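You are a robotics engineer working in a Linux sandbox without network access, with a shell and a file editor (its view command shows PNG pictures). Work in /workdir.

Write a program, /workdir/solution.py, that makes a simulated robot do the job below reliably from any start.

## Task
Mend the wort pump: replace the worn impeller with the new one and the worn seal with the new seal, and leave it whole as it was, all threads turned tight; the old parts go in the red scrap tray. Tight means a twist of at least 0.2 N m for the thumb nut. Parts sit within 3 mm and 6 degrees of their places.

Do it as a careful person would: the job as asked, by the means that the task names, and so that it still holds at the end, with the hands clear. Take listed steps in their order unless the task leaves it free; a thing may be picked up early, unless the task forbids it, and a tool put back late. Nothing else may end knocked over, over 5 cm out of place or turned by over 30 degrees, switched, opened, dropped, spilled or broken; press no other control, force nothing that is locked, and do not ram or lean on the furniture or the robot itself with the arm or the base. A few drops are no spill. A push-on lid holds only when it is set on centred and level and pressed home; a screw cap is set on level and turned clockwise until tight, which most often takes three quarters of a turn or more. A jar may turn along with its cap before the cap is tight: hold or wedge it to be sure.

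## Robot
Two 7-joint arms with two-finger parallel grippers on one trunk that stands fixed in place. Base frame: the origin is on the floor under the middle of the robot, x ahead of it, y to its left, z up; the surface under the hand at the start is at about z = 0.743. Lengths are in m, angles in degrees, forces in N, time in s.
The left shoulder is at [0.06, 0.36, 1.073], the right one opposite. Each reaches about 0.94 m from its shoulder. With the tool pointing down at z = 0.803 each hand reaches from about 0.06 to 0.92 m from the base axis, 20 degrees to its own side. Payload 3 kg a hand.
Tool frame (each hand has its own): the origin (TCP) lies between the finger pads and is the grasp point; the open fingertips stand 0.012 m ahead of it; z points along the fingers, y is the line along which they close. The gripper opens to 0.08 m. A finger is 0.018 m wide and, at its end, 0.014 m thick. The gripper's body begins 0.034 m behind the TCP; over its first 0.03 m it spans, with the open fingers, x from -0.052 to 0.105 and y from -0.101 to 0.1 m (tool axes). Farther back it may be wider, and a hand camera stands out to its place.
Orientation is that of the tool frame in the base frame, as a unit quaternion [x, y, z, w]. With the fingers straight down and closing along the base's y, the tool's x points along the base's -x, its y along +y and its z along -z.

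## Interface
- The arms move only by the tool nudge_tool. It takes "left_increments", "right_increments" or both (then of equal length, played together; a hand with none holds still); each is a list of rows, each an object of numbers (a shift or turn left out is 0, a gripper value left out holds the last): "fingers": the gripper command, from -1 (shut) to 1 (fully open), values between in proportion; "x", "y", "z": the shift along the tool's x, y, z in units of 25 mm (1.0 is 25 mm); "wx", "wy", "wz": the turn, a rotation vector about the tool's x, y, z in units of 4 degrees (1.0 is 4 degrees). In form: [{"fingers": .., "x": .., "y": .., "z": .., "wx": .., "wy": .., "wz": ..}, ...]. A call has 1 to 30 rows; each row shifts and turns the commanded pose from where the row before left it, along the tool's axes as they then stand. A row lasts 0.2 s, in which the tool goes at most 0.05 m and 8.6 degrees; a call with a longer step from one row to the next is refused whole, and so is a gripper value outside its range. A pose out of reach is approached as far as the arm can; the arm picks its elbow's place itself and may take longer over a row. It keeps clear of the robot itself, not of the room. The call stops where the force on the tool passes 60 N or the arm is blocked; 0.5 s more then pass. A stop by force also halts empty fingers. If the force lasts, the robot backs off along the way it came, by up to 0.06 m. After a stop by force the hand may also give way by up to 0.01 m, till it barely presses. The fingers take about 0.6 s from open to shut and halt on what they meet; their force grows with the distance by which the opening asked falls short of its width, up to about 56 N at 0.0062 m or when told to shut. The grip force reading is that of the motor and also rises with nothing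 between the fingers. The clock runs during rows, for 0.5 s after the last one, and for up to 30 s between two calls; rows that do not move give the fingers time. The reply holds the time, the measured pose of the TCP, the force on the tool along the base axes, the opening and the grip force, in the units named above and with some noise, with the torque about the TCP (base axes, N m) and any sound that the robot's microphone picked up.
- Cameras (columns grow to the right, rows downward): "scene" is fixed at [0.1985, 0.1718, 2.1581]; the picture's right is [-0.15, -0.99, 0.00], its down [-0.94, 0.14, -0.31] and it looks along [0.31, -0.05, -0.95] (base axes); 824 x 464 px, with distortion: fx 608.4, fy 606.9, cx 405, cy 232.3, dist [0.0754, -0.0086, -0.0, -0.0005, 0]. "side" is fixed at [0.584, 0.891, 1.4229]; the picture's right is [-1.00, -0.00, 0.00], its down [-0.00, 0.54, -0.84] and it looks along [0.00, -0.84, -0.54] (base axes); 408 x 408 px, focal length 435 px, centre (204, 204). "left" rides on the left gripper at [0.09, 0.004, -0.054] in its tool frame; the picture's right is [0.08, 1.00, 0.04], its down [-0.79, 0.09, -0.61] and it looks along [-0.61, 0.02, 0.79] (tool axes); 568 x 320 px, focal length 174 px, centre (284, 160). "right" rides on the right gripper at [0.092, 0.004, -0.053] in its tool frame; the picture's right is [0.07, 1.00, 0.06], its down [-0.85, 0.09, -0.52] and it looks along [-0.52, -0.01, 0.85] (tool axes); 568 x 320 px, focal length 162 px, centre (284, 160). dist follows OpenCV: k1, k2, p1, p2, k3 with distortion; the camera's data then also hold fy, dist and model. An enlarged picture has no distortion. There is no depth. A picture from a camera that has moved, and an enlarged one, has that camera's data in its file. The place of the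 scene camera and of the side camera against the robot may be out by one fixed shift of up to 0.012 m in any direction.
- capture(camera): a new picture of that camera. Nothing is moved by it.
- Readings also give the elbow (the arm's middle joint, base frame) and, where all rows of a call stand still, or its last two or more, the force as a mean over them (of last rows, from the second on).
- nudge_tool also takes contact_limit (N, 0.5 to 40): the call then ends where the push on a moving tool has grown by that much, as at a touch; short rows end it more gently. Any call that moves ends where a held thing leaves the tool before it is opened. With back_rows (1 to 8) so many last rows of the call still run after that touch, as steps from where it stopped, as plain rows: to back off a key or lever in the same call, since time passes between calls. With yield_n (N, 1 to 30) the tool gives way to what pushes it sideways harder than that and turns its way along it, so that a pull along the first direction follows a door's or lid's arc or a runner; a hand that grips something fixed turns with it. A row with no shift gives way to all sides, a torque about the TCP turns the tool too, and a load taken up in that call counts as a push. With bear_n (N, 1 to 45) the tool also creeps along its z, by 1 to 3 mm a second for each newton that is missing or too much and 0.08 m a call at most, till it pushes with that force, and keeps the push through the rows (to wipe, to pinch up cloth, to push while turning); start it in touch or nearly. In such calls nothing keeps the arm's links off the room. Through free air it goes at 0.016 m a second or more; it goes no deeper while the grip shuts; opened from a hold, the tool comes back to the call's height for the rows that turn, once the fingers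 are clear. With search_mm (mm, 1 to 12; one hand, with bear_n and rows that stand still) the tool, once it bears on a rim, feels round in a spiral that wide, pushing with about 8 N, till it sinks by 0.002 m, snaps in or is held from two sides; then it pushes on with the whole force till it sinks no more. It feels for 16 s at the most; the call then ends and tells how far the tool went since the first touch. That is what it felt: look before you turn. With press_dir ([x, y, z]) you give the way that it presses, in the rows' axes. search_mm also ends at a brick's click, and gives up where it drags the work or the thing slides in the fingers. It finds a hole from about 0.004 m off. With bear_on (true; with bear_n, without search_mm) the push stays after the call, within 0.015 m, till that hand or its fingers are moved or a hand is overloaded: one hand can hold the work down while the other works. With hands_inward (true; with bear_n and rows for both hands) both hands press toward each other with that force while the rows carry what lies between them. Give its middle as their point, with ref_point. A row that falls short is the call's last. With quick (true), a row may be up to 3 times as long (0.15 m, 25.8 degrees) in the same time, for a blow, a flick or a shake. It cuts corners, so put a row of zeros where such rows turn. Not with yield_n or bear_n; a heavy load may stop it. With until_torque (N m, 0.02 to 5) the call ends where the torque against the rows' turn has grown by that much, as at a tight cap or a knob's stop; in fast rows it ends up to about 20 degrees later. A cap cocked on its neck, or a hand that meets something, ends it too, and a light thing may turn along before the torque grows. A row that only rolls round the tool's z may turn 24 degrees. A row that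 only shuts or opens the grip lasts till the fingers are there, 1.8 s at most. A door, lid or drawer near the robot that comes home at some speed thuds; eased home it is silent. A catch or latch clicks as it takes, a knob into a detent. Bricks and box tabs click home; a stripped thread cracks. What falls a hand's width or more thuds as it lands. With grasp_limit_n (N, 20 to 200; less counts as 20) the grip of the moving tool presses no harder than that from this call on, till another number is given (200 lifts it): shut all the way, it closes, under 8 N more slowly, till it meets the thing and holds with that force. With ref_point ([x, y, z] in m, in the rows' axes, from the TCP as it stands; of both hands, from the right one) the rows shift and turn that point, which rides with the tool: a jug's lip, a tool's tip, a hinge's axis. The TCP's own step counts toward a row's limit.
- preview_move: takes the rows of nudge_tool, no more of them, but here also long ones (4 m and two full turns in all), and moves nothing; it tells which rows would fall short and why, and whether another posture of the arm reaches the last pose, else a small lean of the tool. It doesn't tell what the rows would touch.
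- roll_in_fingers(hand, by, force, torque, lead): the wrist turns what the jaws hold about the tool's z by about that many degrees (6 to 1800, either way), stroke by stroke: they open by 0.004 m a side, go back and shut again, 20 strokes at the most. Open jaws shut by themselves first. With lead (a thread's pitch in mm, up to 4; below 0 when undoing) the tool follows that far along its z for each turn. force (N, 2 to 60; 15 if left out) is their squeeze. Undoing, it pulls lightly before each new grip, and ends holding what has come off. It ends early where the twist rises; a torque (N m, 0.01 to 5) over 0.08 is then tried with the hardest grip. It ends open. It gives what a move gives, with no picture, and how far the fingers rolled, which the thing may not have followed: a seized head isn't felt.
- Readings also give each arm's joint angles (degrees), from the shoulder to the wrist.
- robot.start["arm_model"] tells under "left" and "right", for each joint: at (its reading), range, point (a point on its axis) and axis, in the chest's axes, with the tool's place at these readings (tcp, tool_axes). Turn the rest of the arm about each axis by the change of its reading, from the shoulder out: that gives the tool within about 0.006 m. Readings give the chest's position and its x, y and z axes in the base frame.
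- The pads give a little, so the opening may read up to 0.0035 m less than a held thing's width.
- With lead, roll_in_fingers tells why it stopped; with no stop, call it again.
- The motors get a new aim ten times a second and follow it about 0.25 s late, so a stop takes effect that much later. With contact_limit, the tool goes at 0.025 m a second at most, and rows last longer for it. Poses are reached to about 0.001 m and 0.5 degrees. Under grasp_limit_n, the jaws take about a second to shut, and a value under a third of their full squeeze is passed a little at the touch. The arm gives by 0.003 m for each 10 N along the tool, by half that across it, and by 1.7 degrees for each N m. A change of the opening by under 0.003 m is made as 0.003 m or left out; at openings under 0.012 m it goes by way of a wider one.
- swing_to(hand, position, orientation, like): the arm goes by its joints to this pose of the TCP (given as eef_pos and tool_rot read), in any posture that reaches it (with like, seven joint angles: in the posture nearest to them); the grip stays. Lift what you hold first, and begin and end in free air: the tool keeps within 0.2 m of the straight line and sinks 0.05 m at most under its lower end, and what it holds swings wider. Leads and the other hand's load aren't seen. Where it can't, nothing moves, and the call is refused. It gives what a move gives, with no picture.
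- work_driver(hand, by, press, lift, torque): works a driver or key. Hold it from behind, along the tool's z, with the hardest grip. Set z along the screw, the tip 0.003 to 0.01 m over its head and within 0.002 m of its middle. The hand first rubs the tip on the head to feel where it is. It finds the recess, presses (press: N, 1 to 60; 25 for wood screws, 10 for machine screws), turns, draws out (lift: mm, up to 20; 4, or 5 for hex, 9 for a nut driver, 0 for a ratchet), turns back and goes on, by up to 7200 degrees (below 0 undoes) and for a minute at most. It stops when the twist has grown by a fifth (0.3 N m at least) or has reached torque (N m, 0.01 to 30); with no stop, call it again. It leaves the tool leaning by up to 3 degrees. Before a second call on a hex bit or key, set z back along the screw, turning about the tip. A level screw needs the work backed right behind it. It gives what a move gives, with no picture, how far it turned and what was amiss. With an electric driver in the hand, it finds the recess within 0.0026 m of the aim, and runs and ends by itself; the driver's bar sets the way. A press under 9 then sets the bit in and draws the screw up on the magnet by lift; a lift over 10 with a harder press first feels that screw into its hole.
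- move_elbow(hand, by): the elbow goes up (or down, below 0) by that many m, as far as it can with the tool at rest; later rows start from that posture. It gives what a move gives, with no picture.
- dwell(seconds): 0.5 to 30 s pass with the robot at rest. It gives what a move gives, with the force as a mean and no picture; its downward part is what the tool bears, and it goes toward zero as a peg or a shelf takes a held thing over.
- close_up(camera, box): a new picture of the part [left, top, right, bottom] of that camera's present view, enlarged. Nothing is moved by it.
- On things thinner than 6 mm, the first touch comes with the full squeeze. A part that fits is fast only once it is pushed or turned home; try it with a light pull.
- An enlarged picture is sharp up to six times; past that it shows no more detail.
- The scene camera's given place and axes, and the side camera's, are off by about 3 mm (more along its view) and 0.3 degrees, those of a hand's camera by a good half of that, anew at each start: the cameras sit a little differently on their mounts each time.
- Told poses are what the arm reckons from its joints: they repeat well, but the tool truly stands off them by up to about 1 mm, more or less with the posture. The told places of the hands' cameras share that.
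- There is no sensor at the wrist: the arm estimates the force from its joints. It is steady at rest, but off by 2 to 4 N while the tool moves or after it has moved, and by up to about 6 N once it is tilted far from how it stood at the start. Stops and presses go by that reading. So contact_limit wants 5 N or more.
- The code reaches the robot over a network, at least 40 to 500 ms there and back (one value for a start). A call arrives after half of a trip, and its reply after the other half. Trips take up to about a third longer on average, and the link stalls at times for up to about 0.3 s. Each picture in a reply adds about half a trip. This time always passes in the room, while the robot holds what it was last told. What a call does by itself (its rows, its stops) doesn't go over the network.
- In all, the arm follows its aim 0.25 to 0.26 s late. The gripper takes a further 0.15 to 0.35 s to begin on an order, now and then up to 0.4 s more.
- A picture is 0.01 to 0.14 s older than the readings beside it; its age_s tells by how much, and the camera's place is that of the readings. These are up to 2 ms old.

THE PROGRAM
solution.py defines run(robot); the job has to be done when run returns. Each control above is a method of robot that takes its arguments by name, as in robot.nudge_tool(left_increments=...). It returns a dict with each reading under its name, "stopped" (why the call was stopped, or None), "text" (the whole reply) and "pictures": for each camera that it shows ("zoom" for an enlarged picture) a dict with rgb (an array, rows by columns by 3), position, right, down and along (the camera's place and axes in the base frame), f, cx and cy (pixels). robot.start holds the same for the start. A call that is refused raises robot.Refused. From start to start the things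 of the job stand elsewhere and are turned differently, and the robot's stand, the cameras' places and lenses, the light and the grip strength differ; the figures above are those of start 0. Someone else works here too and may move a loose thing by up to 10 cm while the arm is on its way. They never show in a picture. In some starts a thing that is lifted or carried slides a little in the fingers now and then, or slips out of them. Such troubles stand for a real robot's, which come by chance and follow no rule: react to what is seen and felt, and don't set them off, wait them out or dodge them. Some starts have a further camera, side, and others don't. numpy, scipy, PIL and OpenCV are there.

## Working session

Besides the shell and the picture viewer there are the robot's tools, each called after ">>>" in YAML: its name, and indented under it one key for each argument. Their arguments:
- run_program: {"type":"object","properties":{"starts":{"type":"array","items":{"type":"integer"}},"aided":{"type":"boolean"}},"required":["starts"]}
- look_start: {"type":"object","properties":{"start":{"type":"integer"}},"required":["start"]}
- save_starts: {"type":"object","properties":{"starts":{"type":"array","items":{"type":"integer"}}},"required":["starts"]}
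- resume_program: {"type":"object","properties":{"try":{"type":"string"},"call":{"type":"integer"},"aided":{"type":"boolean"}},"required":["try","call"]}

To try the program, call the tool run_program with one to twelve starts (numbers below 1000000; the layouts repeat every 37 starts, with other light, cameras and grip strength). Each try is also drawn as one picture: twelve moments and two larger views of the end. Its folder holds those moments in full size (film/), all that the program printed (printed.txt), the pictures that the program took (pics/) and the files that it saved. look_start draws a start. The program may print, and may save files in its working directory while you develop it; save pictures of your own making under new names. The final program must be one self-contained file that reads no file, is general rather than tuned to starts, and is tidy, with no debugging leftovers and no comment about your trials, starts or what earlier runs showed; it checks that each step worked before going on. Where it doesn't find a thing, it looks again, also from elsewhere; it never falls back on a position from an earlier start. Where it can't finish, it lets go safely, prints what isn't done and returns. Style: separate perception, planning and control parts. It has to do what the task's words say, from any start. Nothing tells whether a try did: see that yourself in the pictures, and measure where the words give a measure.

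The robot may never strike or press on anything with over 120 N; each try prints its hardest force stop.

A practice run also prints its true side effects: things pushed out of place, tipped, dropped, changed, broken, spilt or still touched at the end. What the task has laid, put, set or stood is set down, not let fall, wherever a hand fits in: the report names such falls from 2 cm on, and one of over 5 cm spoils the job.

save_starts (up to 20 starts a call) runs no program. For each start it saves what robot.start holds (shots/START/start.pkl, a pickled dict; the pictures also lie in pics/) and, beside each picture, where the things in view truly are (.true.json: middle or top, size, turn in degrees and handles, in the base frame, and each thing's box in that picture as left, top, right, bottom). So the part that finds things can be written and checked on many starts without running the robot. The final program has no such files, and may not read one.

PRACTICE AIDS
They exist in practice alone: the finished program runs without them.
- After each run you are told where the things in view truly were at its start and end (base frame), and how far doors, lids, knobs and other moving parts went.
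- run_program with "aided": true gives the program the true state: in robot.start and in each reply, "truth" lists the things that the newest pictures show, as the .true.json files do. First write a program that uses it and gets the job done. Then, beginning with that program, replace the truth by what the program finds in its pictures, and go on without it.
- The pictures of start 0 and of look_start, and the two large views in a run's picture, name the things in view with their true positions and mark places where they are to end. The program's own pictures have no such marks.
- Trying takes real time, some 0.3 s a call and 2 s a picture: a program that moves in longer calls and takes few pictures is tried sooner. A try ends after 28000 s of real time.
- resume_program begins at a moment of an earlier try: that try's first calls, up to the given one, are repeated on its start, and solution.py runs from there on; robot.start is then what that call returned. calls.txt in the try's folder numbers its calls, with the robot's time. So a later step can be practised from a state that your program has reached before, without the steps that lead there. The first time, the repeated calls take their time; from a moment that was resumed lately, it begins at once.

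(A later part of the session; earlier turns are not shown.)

View /workdir/view/scenes0.png

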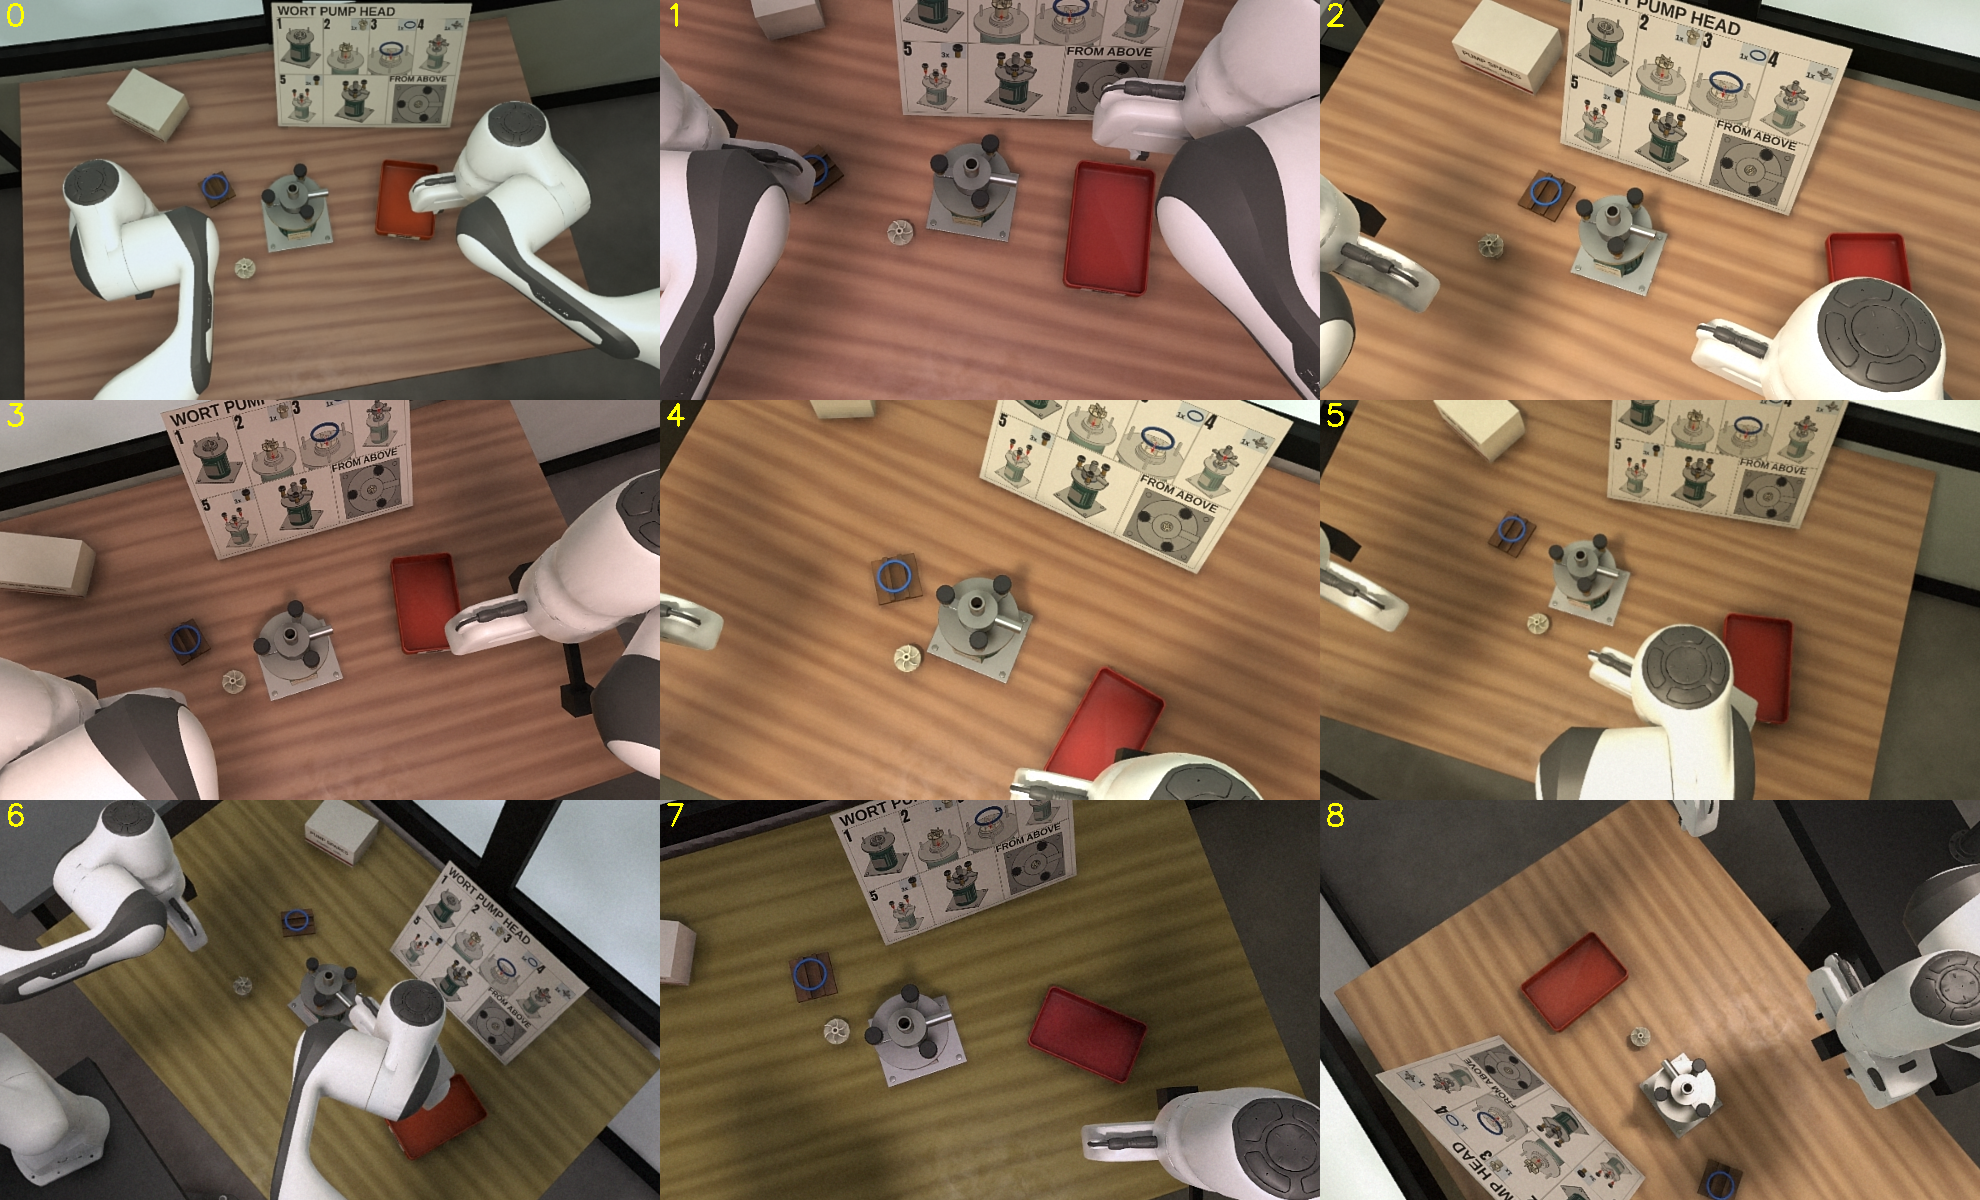

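View /workdir/view/scenes1.png

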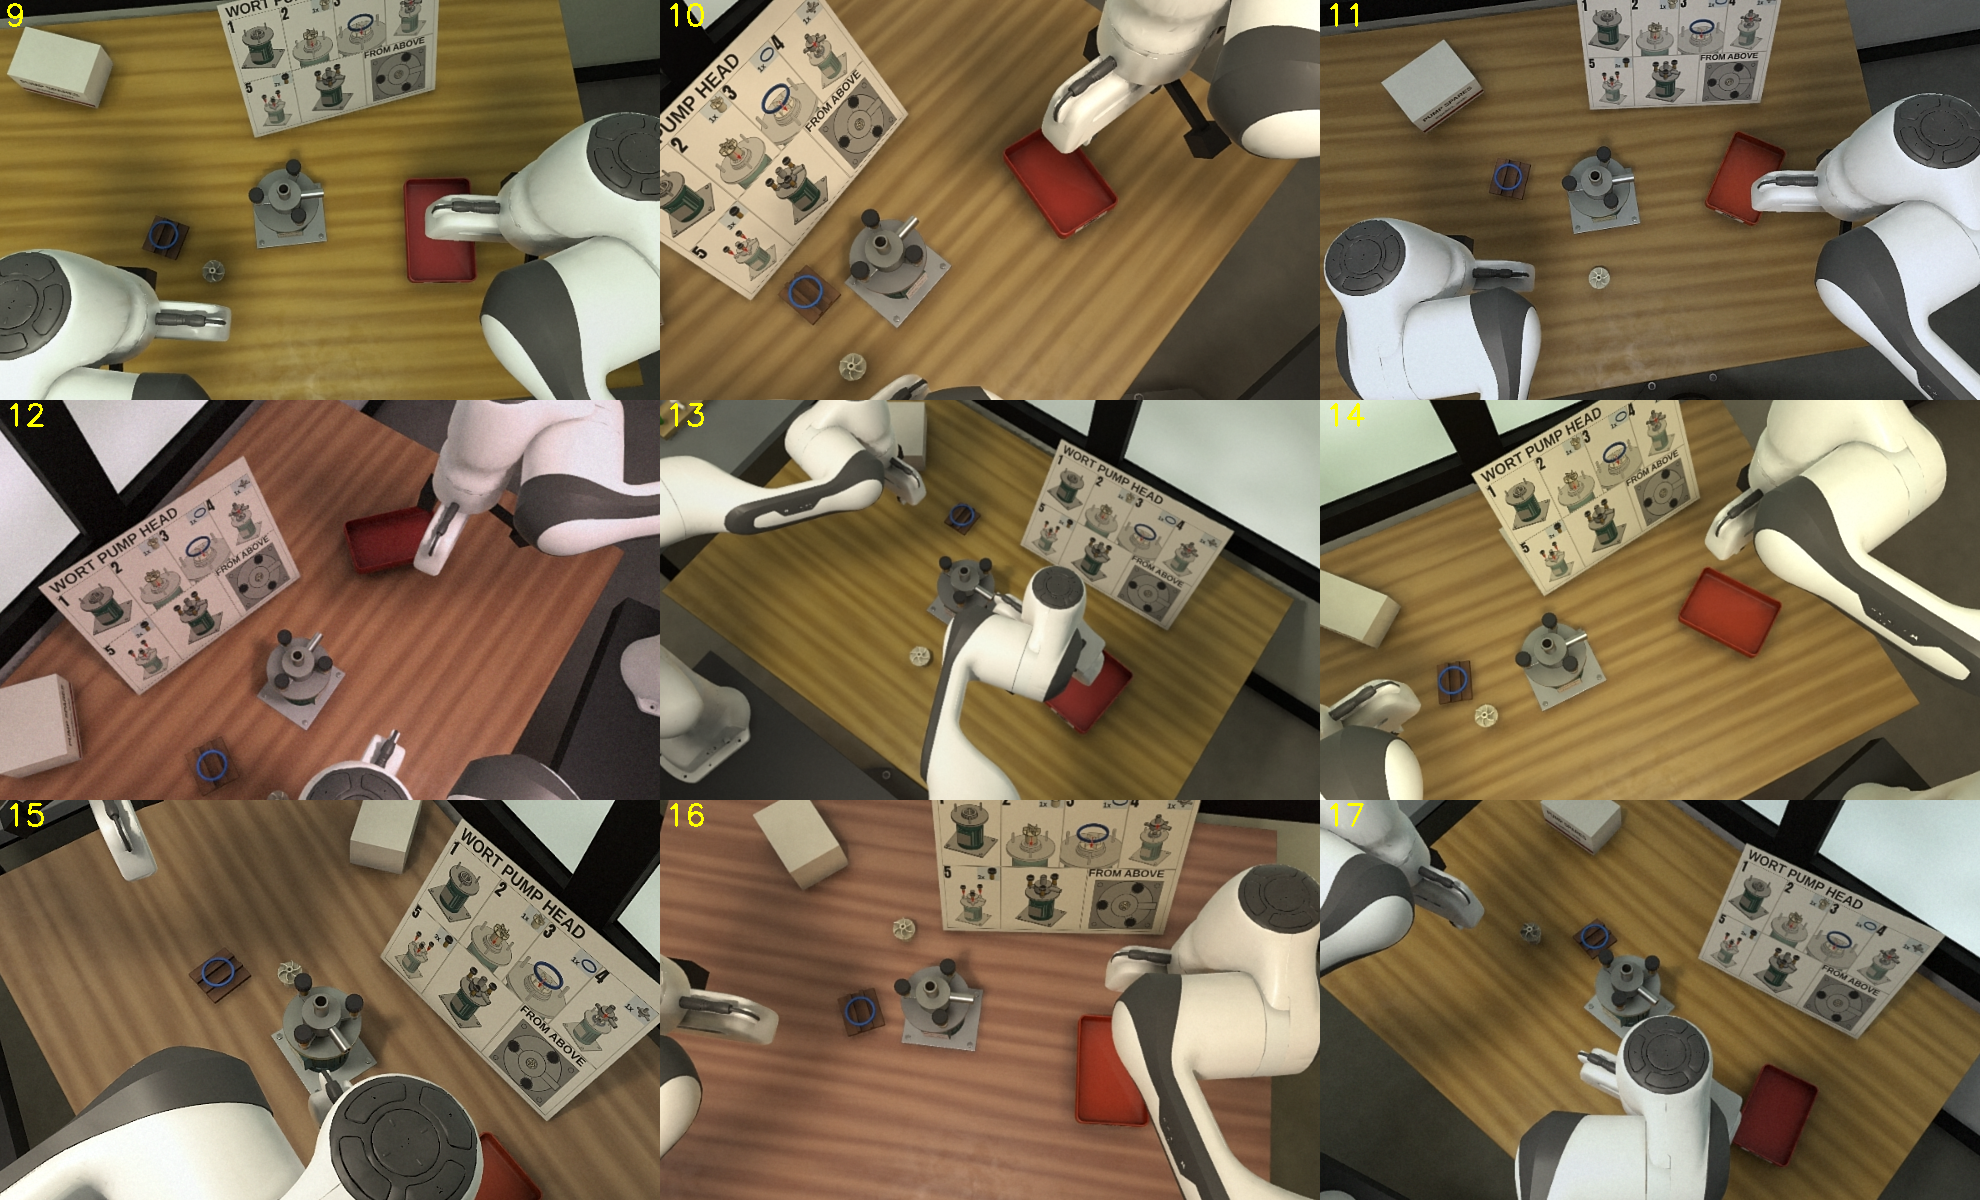

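View /workdir/view/scenes2.png

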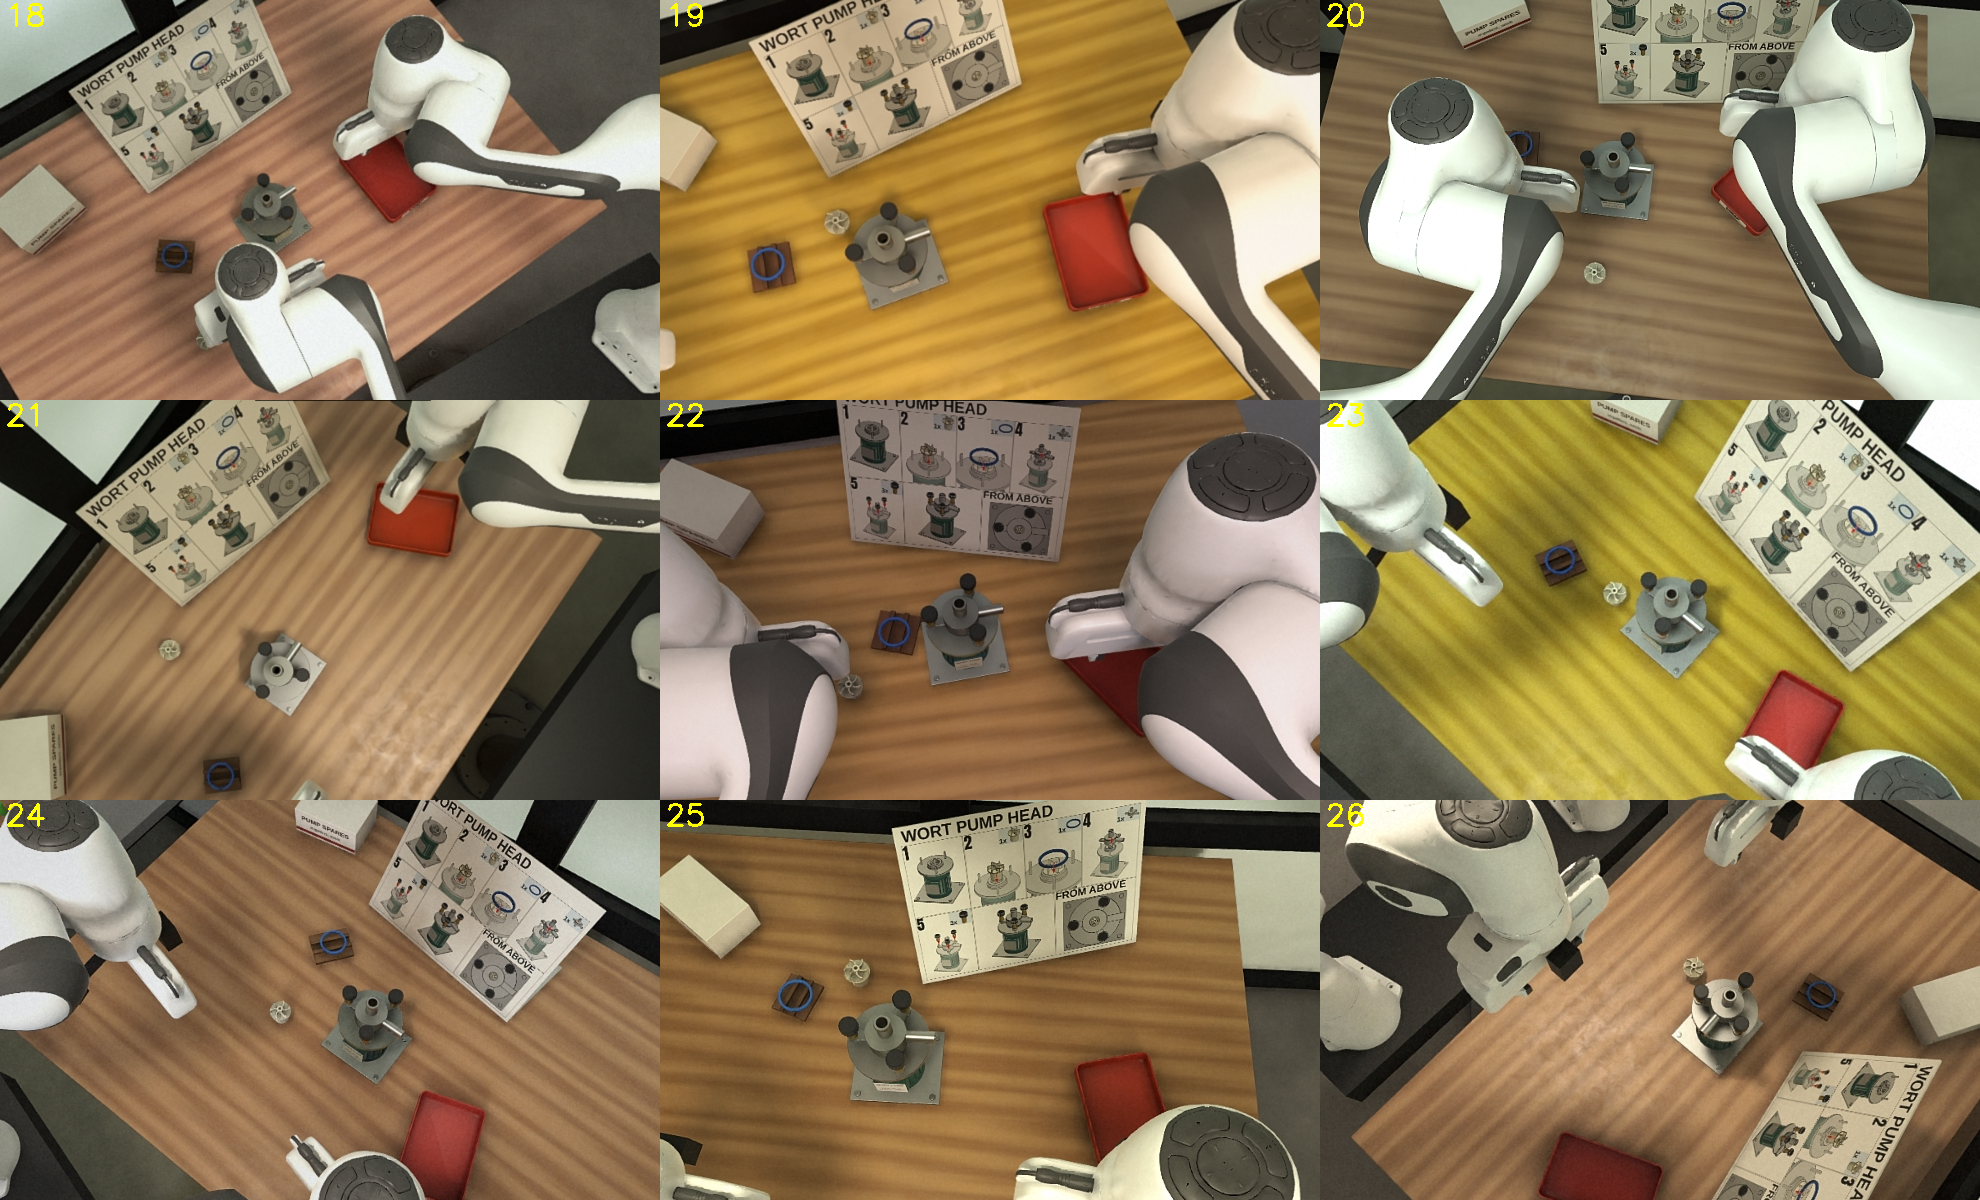

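View /workdir/view/scenes3.png

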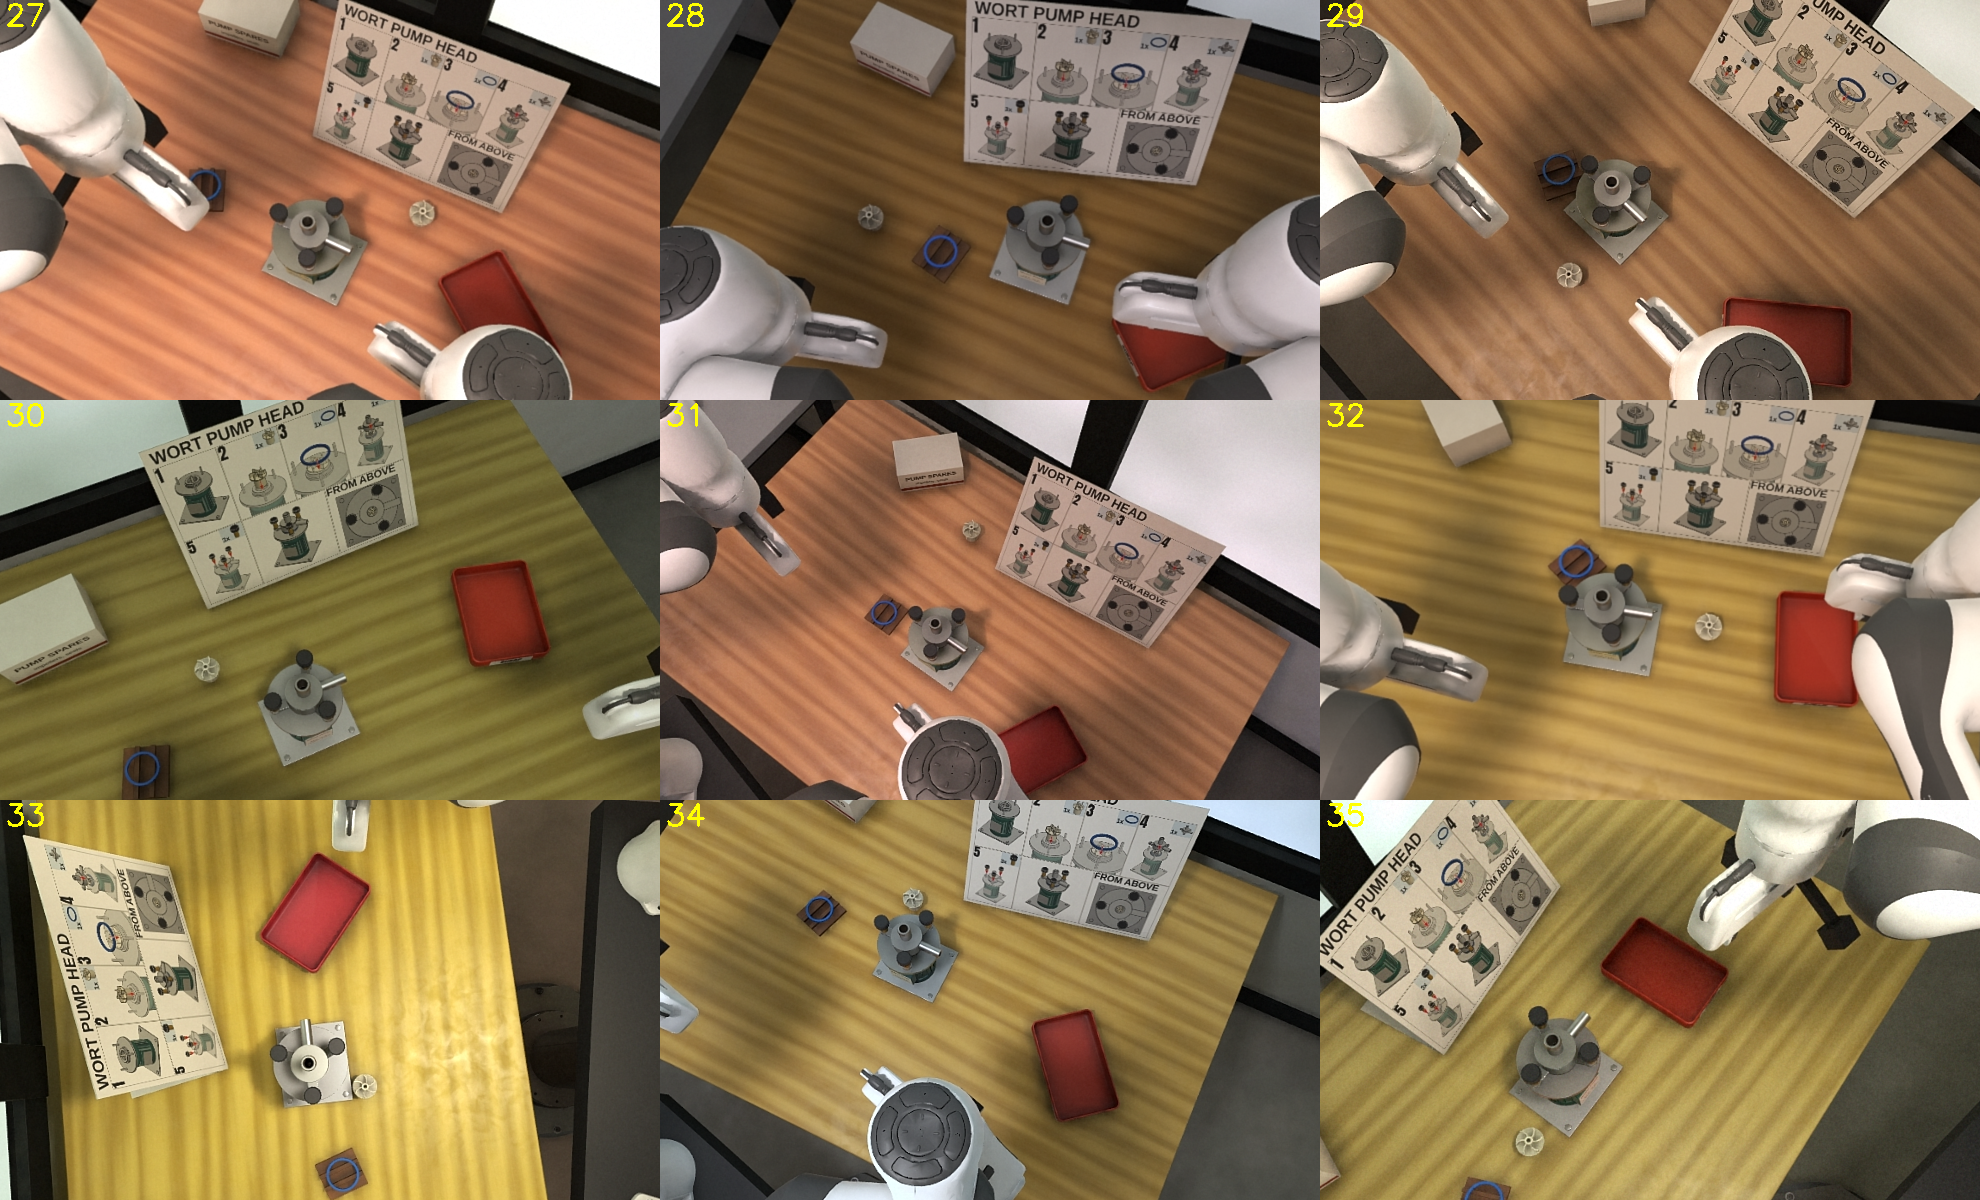

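```bash
cd /workdir; cat > dev/summ.py <<'E'
import pickle,json,numpy as np,glob
names=set()
for s in range(37):
    d=pickle.load(open(f'shots/{s}/start.pkl','rb'))
    T={}
    for f in glob.glob(f'shots/{s}/pics/*.true.json'):
        for x in json.load(open(f))['things']:
            T[x['name']]=x; names.add(x['name'])
    g=lambda n:(T[n].get('centre',T[n].get('top'))[:2],T[n]['yaw']) if n in T else None
    print(s,len(d['pictures']),'cov',g('pump cover'),T['pump cover']['size'][0],'imp',g('new impeller'),T['new impeller']['tilt'],T['new impeller']['foot_top_z'][0],'seal',g('new seal'),'tray',g('scrap tray'))
print(names)
E
python3 dev/summ.py
```

```text
0 4 cov ([0.68, 0.163], -89.0) 0.14 imp ([0.571, 0.304], 157.0) 0 0.743 seal ([0.792, 0.355], -165.0) tray ([0.69, -0.105], -106.0)
1 4 cov ([0.638, 0.159], -92.0) 0.124 imp ([0.561, 0.274], -103.0) 0 0.738 seal ([0.65, 0.441], 137.0) tray ([0.618, -0.066], -91.0)
2 4 cov ([0.673, 0.241], -84.0) 0.124 imp ([0.586, 0.45], -157.0) 0 0.739 seal ([0.72, 0.415], -4.0) tray ([0.787, -0.171], -66.0)
3 4 cov ([0.619, 0.258], -87.0) 0.137 imp ([0.599, 0.396], 146.0) 0 0.733 seal ([0.711, 0.476], -1.0) tray ([0.665, -0.026], -98.0)
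4 4 cov ([0.767, -0.008], -100.0) 0.13 imp ([0.696, 0.104], -17.0) 0 0.732 seal ([0.833, 0.164], 18.0) tray ([0.638, -0.239], -108.0)
5 4 cov ([0.738, 0.169], -81.0) 0.128 imp ([0.617, 0.228], -118.0) 0 0.743 seal ([0.778, 0.384], 174.0) tray ([0.738, -0.207], -70.0)
6 4 cov ([0.692, 0.23], -84.0) 0.133 imp ([0.558, 0.401], 172.0) 0 0.744 seal ([0.776, 0.47], 144.0) tray ([0.723, -0.129], -98.0)
7 4 cov ([0.672, 0.318], -75.0) 0.138 imp ([0.692, 0.468], -141.0) 0 0.746 seal ([0.807, 0.518], -174.0) tray ([0.661, 0.004], -27.0)
8 4 cov ([0.7, 0.257], -77.0) 0.126 imp ([0.73, 0.115], 72.0) 0 0.736 seal ([0.702, 0.464], 45.0) tray ([0.814, -0.061], -74.0)
9 4 cov ([0.717, 0.198], -81.0) 0.129 imp ([0.586, 0.344], 58.0) 0 0.744 seal ([0.657, 0.455], -16.0) tray ([0.699, -0.106], -86.0)
10 4 cov ([0.677, 0.252], -79.0) 0.123 imp ([0.592, 0.402], 68.0) 0 0.744 seal ([0.744, 0.394], 40.0) tray ([0.634, -0.067], -96.0)
11 4 cov ([0.663, 0.264], -80.0) 0.136 imp ([0.483, 0.27], -92.0) 0 0.749 seal ([0.709, 0.482], -13.0) tray ([0.715, -0.053], -113.0)
12 4 cov ([0.673, 0.011], -95.0) 0.124 imp ([0.597, 0.234], 130.0) 0 0.748 seal ([0.74, 0.234], 167.0) tray ([0.657, -0.369], -47.0)
13 4 cov ([0.624, 0.06], -89.0) 0.139 imp ([0.446, 0.072], 152.0) 0 0.733 seal ([0.813, 0.231], 0.0) tray ([0.625, -0.291], -95.0)
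14 4 cov ([0.697, -0.056], -102.0) 0.135 imp ([0.707, 0.132], 2.0) 0 0.742 seal ([0.818, 0.147], 149.0) tray ([0.568, -0.418], -67.0)
15 4 cov ([0.695, 0.049], -81.0) 0.13 imp ([0.694, 0.203], 97.0) 0 0.746 seal ([0.577, 0.263], -165.0) tray ([0.8, -0.276], -77.0)
16 4 cov ([0.645, 0.102], -89.0) 0.129 imp ([0.804, 0.21], -10.0) 0 0.744 seal ([0.627, 0.266], 21.0) tray ([0.582, -0.235], -85.0)
17 4 cov ([0.738, 0.033], -104.0) 0.139 imp ([0.792, 0.317], -72.0) 0 0.734 seal ([0.853, 0.185], 152.0) tray ([0.655, -0.344], -91.0)
18 4 cov ([0.638, 0.206], -84.0) 0.123 imp ([0.473, 0.46], 36.0) 0 0.741 seal ([0.675, 0.437], 55.0) tray ([0.609, -0.077], -82.0)
19 4 cov ([0.711, 0.116], -80.0) 0.124 imp ([0.794, 0.213], -162.0) 0 0.75 seal ([0.744, 0.339], 159.0) tray ([0.671, -0.216], -87.0)
20 4 cov ([0.659, 0.159], -90.0) 0.125 imp ([0.471, 0.184], 102.0) 0 0.74 seal ([0.725, 0.382], 27.0) tray ([0.711, -0.147], -130.0)
21 4 cov ([0.676, 0.183], -87.0) 0.125 imp ([0.903, 0.298], 14.0) 0 0.735 seal ([0.651, 0.441], 41.0) tray ([0.659, -0.255], -63.0)
22 4 cov ([0.674, 0.087], -87.0) 0.125 imp ([0.619, 0.296], 115.0) 0 0.737 seal ([0.714, 0.215], 1.0) tray ([0.59, -0.181], -56.0)
23 4 cov ([0.72, 0.054], -92.0) 0.123 imp ([0.706, 0.177], 100.0) 0 0.75 seal ([0.694, 0.303], -31.0) tray ([0.699, -0.213], -82.0)
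24 4 cov ([0.76, 0.063], -77.0) 0.124 imp ([0.662, 0.222], 10.0) 0 0.749 seal ([0.849, 0.28], 179.0) tray ([0.719, -0.18], -60.0)
25 4 cov ([0.714, 0.26], -82.0) 0.142 imp ([0.87, 0.382], 23.0) 0 0.75 seal ([0.805, 0.486], -13.0) tray ([0.703, -0.149], -68.0)
26 4 cov ([0.633, 0.108], -89.0) 0.133 imp ([0.509, 0.178], -89.0) 0 0.733 seal ([0.75, 0.316], 2.0) tray ([0.661, -0.274], -68.0)
27 4 cov ([0.684, 0.067], -79.0) 0.136 imp ([0.858, -0.042], 128.0) 0 0.737 seal ([0.666, 0.319], 26.0) tray ([0.782, -0.257], -28.0)
28 4 cov ([0.699, 0.113], -100.0) 0.131 imp ([0.717, 0.428], 172.0) 0 0.745 seal ([0.678, 0.295], -23.0) tray ([0.603, -0.133], -148.0)
29 4 cov ([0.696, 0.195], -88.0) 0.128 imp ([0.559, 0.17], -44.0) 0 0.73 seal ([0.675, 0.328], 150.0) tray ([0.747, -0.164], -139.0)
30 4 cov ([0.679, 0.337], -80.0) 0.124 imp ([0.796, 0.492], -165.0) 0 0.745 seal ([0.655, 0.624], -3.0) tray ([0.782, -0.033], -95.0)
31 4 cov ([0.665, 0.146], -79.0) 0.133 imp ([0.924, 0.325], -160.0) 0 0.731 seal ([0.626, 0.314], 28.0) tray ([0.649, -0.157], -107.0)
32 4 cov ([0.677, 0.206], -85.0) 0.137 imp ([0.723, 0.05], 66.0) 0 0.742 seal ([0.784, 0.312], -51.0) tray ([0.739, -0.14], -79.0)
33 4 cov ([0.692, 0.076], -78.0) 0.136 imp ([0.589, 0.115], -103.0) 0 0.736 seal ([0.617, 0.283], -157.0) tray ([0.712, -0.213], -29.0)
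34 4 cov ([0.709, 0.255], -76.0) 0.129 imp ([0.811, 0.353], -27.0) 0 0.746 seal ([0.666, 0.497], -161.0) tray ([0.747, -0.138], -37.0)
35 4 cov ([0.693, 0.252], -77.0) 0.142 imp ([0.639, 0.376], -79.0) 0 0.732 seal ([0.616, 0.493], -143.0) tray ([0.73, -0.018], -76.0)
36 4 cov ([0.691, 0.013], -100.0) 0.131 imp ([0.577, 0.106], -85.0) 0 0.74 seal ([0.832, 0.177], -22.0) tray ([0.559, -0.249], -114.0)
{'red scrap tray', 'worn seal', 'thumb nut', 'worn impeller', 'new impeller', 'new seal', 'scrap tray', 'seal rest', 'pump cover'}
```

```bash
cd /workdir; cat > dev/base.py <<'E'
import numpy as np, cv2, pickle, time
from scipy.spatial.transform import Rotation as Rot
DOWN=np.diag([-1.,1.,-1.])
def rz(d): return Rot.from_euler('z',d,degrees=True).as_matrix()
def ry(d): return Rot.from_euler('y',d,degrees=True).as_matrix()
def rx(d): return Rot.from_euler('x',d,degrees=True).as_matrix()
def down(yaw): return rz(yaw)@DOWN
def proj(p,X):
    X=np.atleast_2d(X)-p['position']
    z=X@p['along']; x=X@p['right']/z; y=X@p['down']/z
    if 'dist' in p:
        k1,k2,p1,p2,k3=p['dist']; r2=x*x+y*y; k=1+k1*r2+k2*r2**2+k3*r2**3
        x,y=x*k+2*p1*x*y+p2*(r2+2*x*x),y*k+p1*(r2+2*y*y)+2*p2*x*y
    return np.c_[p['f']*x+p['cx'],p.get('fy',p['f'])*y+p['cy']]
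class Bot:
    def __init__(s,robot):
        s.r=robot; s.last=robot.start; s.T={}; s.note(robot.start); s.n=0
    def note(s,rep):
        if 'left_eef_pos' in rep: s.last=rep
        tr=rep.get('truth')
        if tr:
            if isinstance(tr,dict): tr=tr.get('things',[])
            new={}
            for t in tr: new.setdefault(t['name'],[]).append(t)
            s.T.update(new)
        return rep
    def pose(s,h): return np.array(s.last[h+'_eef_pos']),Rot.from_quat(s.last[h+'_tool_rot']).as_matrix()
    def st(s,h,tag=''):
        l=s.last; p,R=s.pose(h)
        e=Rot.from_matrix(R@DOWN).as_euler('xyz',degrees=True)
        print(f"[{tag}] t={l['clock']} p={p} e={e.round(2)} F={l[h+'_ft_force']} T={l[h+'_torque']} w={l[h+'_width']} g={l[h+'_gripper_force']} stop={l['stopped']}")
    def rows(s,h,rows,**k):
        return s.note(s.r.nudge_tool(**{h+'_increments':rows},**k))
    def move(s,h,P=None,R=None,step=0.04,turn=8,hold=0,fingers=None,**k):
        p0,R0=s.pose(h)
        P=p0 if P is None else np.array(P,float); R=R0 if R is None else R
        rv=Rot.from_matrix(R0.T@R).as_rotvec(degrees=True)
        n=max(1,int(np.ceil(max(np.linalg.norm(P-p0)/step,np.linalg.norm(rv)/turn))))
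        rows=[];Rc=R0;dR=Rot.from_rotvec(rv/n,degrees=True).as_matrix()
        for i in range(n):
            d=Rc.T@(P-p0)/n/0.025; w=rv/n/4
            rows.append(dict(x=float(d[0]),y=float(d[1]),z=float(d[2]),wx=float(w[0]),wy=float(w[1]),wz=float(w[2]))); Rc=Rc@dR
        if fingers is not None: rows[0]['fingers']=fingers
        rows+=[{'x':0.}]*hold
        for i in range(0,len(rows),30):
            rep=s.rows(h,rows[i:i+30],**k)
            if rep['stopped']: print('STOP',rep['stopped']); break
        return rep
    def grip(s,h,w,**k):
        return s.rows(h,[{'fingers':float(np.clip(w/0.04-1,-1,1))}],**k)
    def cap(s,c): return s.note(s.r.capture(camera=c))['pictures'][c]
    def zoom(s,c,box): return s.note(s.r.close_up(camera=c,box=[int(round(b)) for b in box]))['pictures']['zoom']
    def zoom_at(s,c,pic,X,r):
        u=proj(pic,X)[0]; h=r*pic['f']/((np.array(X)-pic['position'])@pic['along'])
        H,W=pic['rgb'].shape[:2]
        return s.zoom(c,[max(0,u[0]-h),max(0,u[1]-h),min(W,u[0]+h),min(H,u[1]+h)])
E
cat > dev/e1.py <<'E'
def run(robot):
    b=Bot(robot)
    print(type(robot.start['truth']),robot.start['truth'])
    P=robot.start['pictures']
    t=time.time()
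    z=b.zoom('scene',[345,0,555,130]); print({k:(v if k!='rgb' else v.shape) for k,v in z.items()},time.time()-t)
    b.zoom('scene',[350,15,450,75]); b.zoom('scene',[440,15,550,75]); b.zoom('scene',[350,70,470,130]); b.zoom('scene',[440,70,550,130])
    c=np.array(b.T['pump cover'][0]['centre']); imp=np.array(b.T['new impeller'][0]['centre']); seal=np.array(b.T['new seal'][0]['centre'])
    z=b.zoom_at('scene',P['scene'],c,0.1); print({k:(v if k!='rgb' else v.shape) for k,v in z.items()})
    z=b.zoom_at('side',P['side'],c-[0,0,.02],0.09); print({k:(v if k!='rgb' else v.shape) for k,v in z.items()})
    b.zoom_at('side',P['side'],imp,0.05); b.zoom_at('side',P['side'],seal,0.06)
    t=time.time()
    rep=b.move('left',c+[0,0,0.08],down(0)); print(rep['text'],list(rep),list(rep['pictures']),time.time()-t)
    p=b.cap('left'); z=b.zoom_at('left',p,c,0.09); print({k:(v if k!='rgb' else v.shape) for k,v in z.items()}); print({k:(v if k!='rgb' else v.shape) for k,v in p.items()})
    b.move('left',c+[0.09,0,0.08],down(0)); b.st('left')
    p=b.cap('left'); z=b.zoom_at('left',p,c,0.09)
    b.move('left',imp+[0,0.0,0.25],down(0)); b.st('left')
    b.move('left',imp+[0,0,0.25],down(-60)); b.st('left')
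    b.move('left',imp+[0,0,0.06],down(-60)); b.st('left')
    p=b.cap('left'); z=b.zoom_at('left',p,imp,0.04)
    b.move('left',imp+[0,0,0.25],down(-60)); b.st('left')
    b.move('left',seal+[0,0,0.25],down(-60)); b.st('left')
    b.move('left',seal+[0,0,0.06],down(-60)); b.st('left')
    p=b.cap('left'); z=b.zoom_at('left',p,seal,0.06)
    for i in range(3):
        b.rows('left',[{'x':0}]); b.st('left')
    print(robot.preview_move(left_increments=[{'wz':30},{'wz':30},{'wz':30}]))
E
cat dev/base.py dev/e1.py > solution.py
```

```text
(no output)
```

>>> run_program:
  starts: [0]
  aided: true

```text
start 0: the program ran to its end; ended at 21 s after 29 calls; force stops 0; side effects: none; picture: runs/003_start0/film.png
truly, at the start (base frame, m): new impeller middle [0.571, 0.304, 0.766], turned 157.0 degrees; new seal middle [0.792, 0.355, 0.761], turned -165.0 degrees; pump cover middle [0.68, 0.163, 0.924], turned -89.0 degrees; thumb nut middle [0.729, 0.147, 0.92], turned 138.0 degrees; thumb nut middle [0.679, 0.223, 0.92], turned -109.0 degrees; thumb nut middle [0.632, 0.145, 0.92], turned 109.0 degrees; worn seal middle [0.68, 0.169, 0.887], turned -89.0 degrees; scrap tray top [0.69, -0.105, 0.748], turned -106.0 degrees
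truly, at the end (base frame, m): new impeller middle [0.571, 0.304, 0.766], turned 157.0 degrees; new seal middle [0.792, 0.355, 0.761], turned -165.0 degrees; pump cover middle [0.68, 0.163, 0.924], turned -89.0 degrees; thumb nut middle [0.729, 0.147, 0.92], turned 138.0 degrees; thumb nut middle [0.679, 0.223, 0.92], turned -109.0 degrees; thumb nut middle [0.632, 0.145, 0.92], turned 109.0 degrees; worn seal middle [0.68, 0.169, 0.887], turned -89.0 degrees; scrap tray top [0.69, -0.105, 0.748], turned -106.0 degrees; seal rest middle [0.791, 0.354, 0.751], turned -69.0 degrees; spares box middle [1.028, 0.495, 0.778], turned -128.0 degrees
58] e=[  0.11  -0.2  -60.  ] F=[0.2, 0.0, 0.7] T=[0.04, 0.03, 0.1] w=0.0802 g=0.1 stop=None
[] t=16.7 p=[0.7918 0.3555 1.01  ] e=[-4.1e-01  3.0e-02 -6.0e+01] F=[-0.8, 0.9, 0.9] T=[-0.07, 0.02, 0.14] w=0.0802 g=0.2 stop=None
[] t=18.3 p=[0.7934 0.3548 0.8213] e=[  0.36   0.07 -60.  ] F=[-1.0, 0.5, 1.4] T=[0.09, -0.07, 0.17] w=0.0802 g=0.0 stop=None
[] t=19.3 p=[0.793  0.355  0.8209] e=[  0.36   0.07 -60.  ] F=[-0.7, 1.2, 1.3] T=[0.04, -0.07, 0.09] w=0.0802 g=0.1 stop=None
[] t=20.1 p=[0.793  0.355  0.8209] e=[  0.36   0.07 -60.  ] F=[-0.7, 1.1, 1.3] T=[0.05, -0.07, 0.09] w=0.0802 g=0.1 stop=None
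[] t=20.9 p=[0.793  0.355  0.8208] e=[  0.36   0.07 -60.  ] F=[-0.7, 1.1, 1.2] T=[0.05, -0.07, 0.09] w=0.0802 g=0.1 stop=None
{'stopped': None, 'text': 'left hand would fall short: row 2, 3 (row 2: joint 7 at its end (1 is at the shoulder); short by 0.0 m and 61.0 degrees; another posture of the arm reaches the last pose)', 'left hand would fall short': 'row 2, 3 (row 2: joint 7 at its end (1 is at the shoulder); short by 0.0 m and 61.0 degrees; another posture of the arm reaches the last pose)', 'truth': [{'name': 'new impeller', 'centre': [0.571, 0.304, 0.766], 'size': [0.048, 0.048, 0.045], 'yaw': 157.0, 'tilt': 0, 'foot_top_z': [0.743, 0.789]}, {'name': 'new seal', 'centre': [0.792, 0.355, 0.761], 'size': [0.063, 0.063, 0.005], 'yaw': -165.0, 'tilt': 0, 'foot_top_z': [0.759, 0.764]}, {'name': 'pump cover', 'centre': [0.68, 0.163, 0.924], 'size': [0.14, 0.118, 0.07], 'yaw': -89.0, 'tilt': 0, 'foot_top_z': [0.889, 0.959]}, {'name': 'thumb nut', 'centre': [0.729, 0.147, 0.92], 'size': [0.029, 0.029, 0.043], 'yaw': 138.0, 'tilt': 0, 'foot_top_z': [0.898, 0.942]}, {'name': 'thumb nut', 'centre': [0.679, 0.223, 0.92], 'size': [0.029, 0.029, 0.043], 'yaw': -109.0, 'tilt': 0, 'foot_top_z': [0.899, 0.942]}, {'name': 'thumb nut', 'centre': [0.632, 0.145, 0.92], 'size': [0.029, 0.029, 0.043], 'yaw': 109.0, 'tilt': 0, 'foot_top_z': [0.898, 0.941]}, {'name': 'worn seal', 'centre': [0.68, 0.169, 0.887], 'size': [0.063, 0.063, 0.005], 'yaw': -89.0, 'tilt': 0, 'foot_top_z': [0.884, 0.889]}, {'name': 'scrap tray', 'top': [0.69, -0.105, 0.748], 'size': [0.133, 0.185], 'yaw': -106.0}, {'name': 'seal rest', 'centre': [0.791, 0.354, 0.751], 'size': [0.07, 0.075, 0.015], 'yaw': -69.0, 'tilt': 0, 'foot_top_z': [0.743, 0.759]}, {'name': 'spares box', 'centre': [1.028, 0.495, 0.778], 'size':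 [0.15, 0.116, 0.068], 'yaw': -128.0, 'tilt': 0, 'foot_top_z': [0.743, 0.812]}], 'pictures': {}}
```

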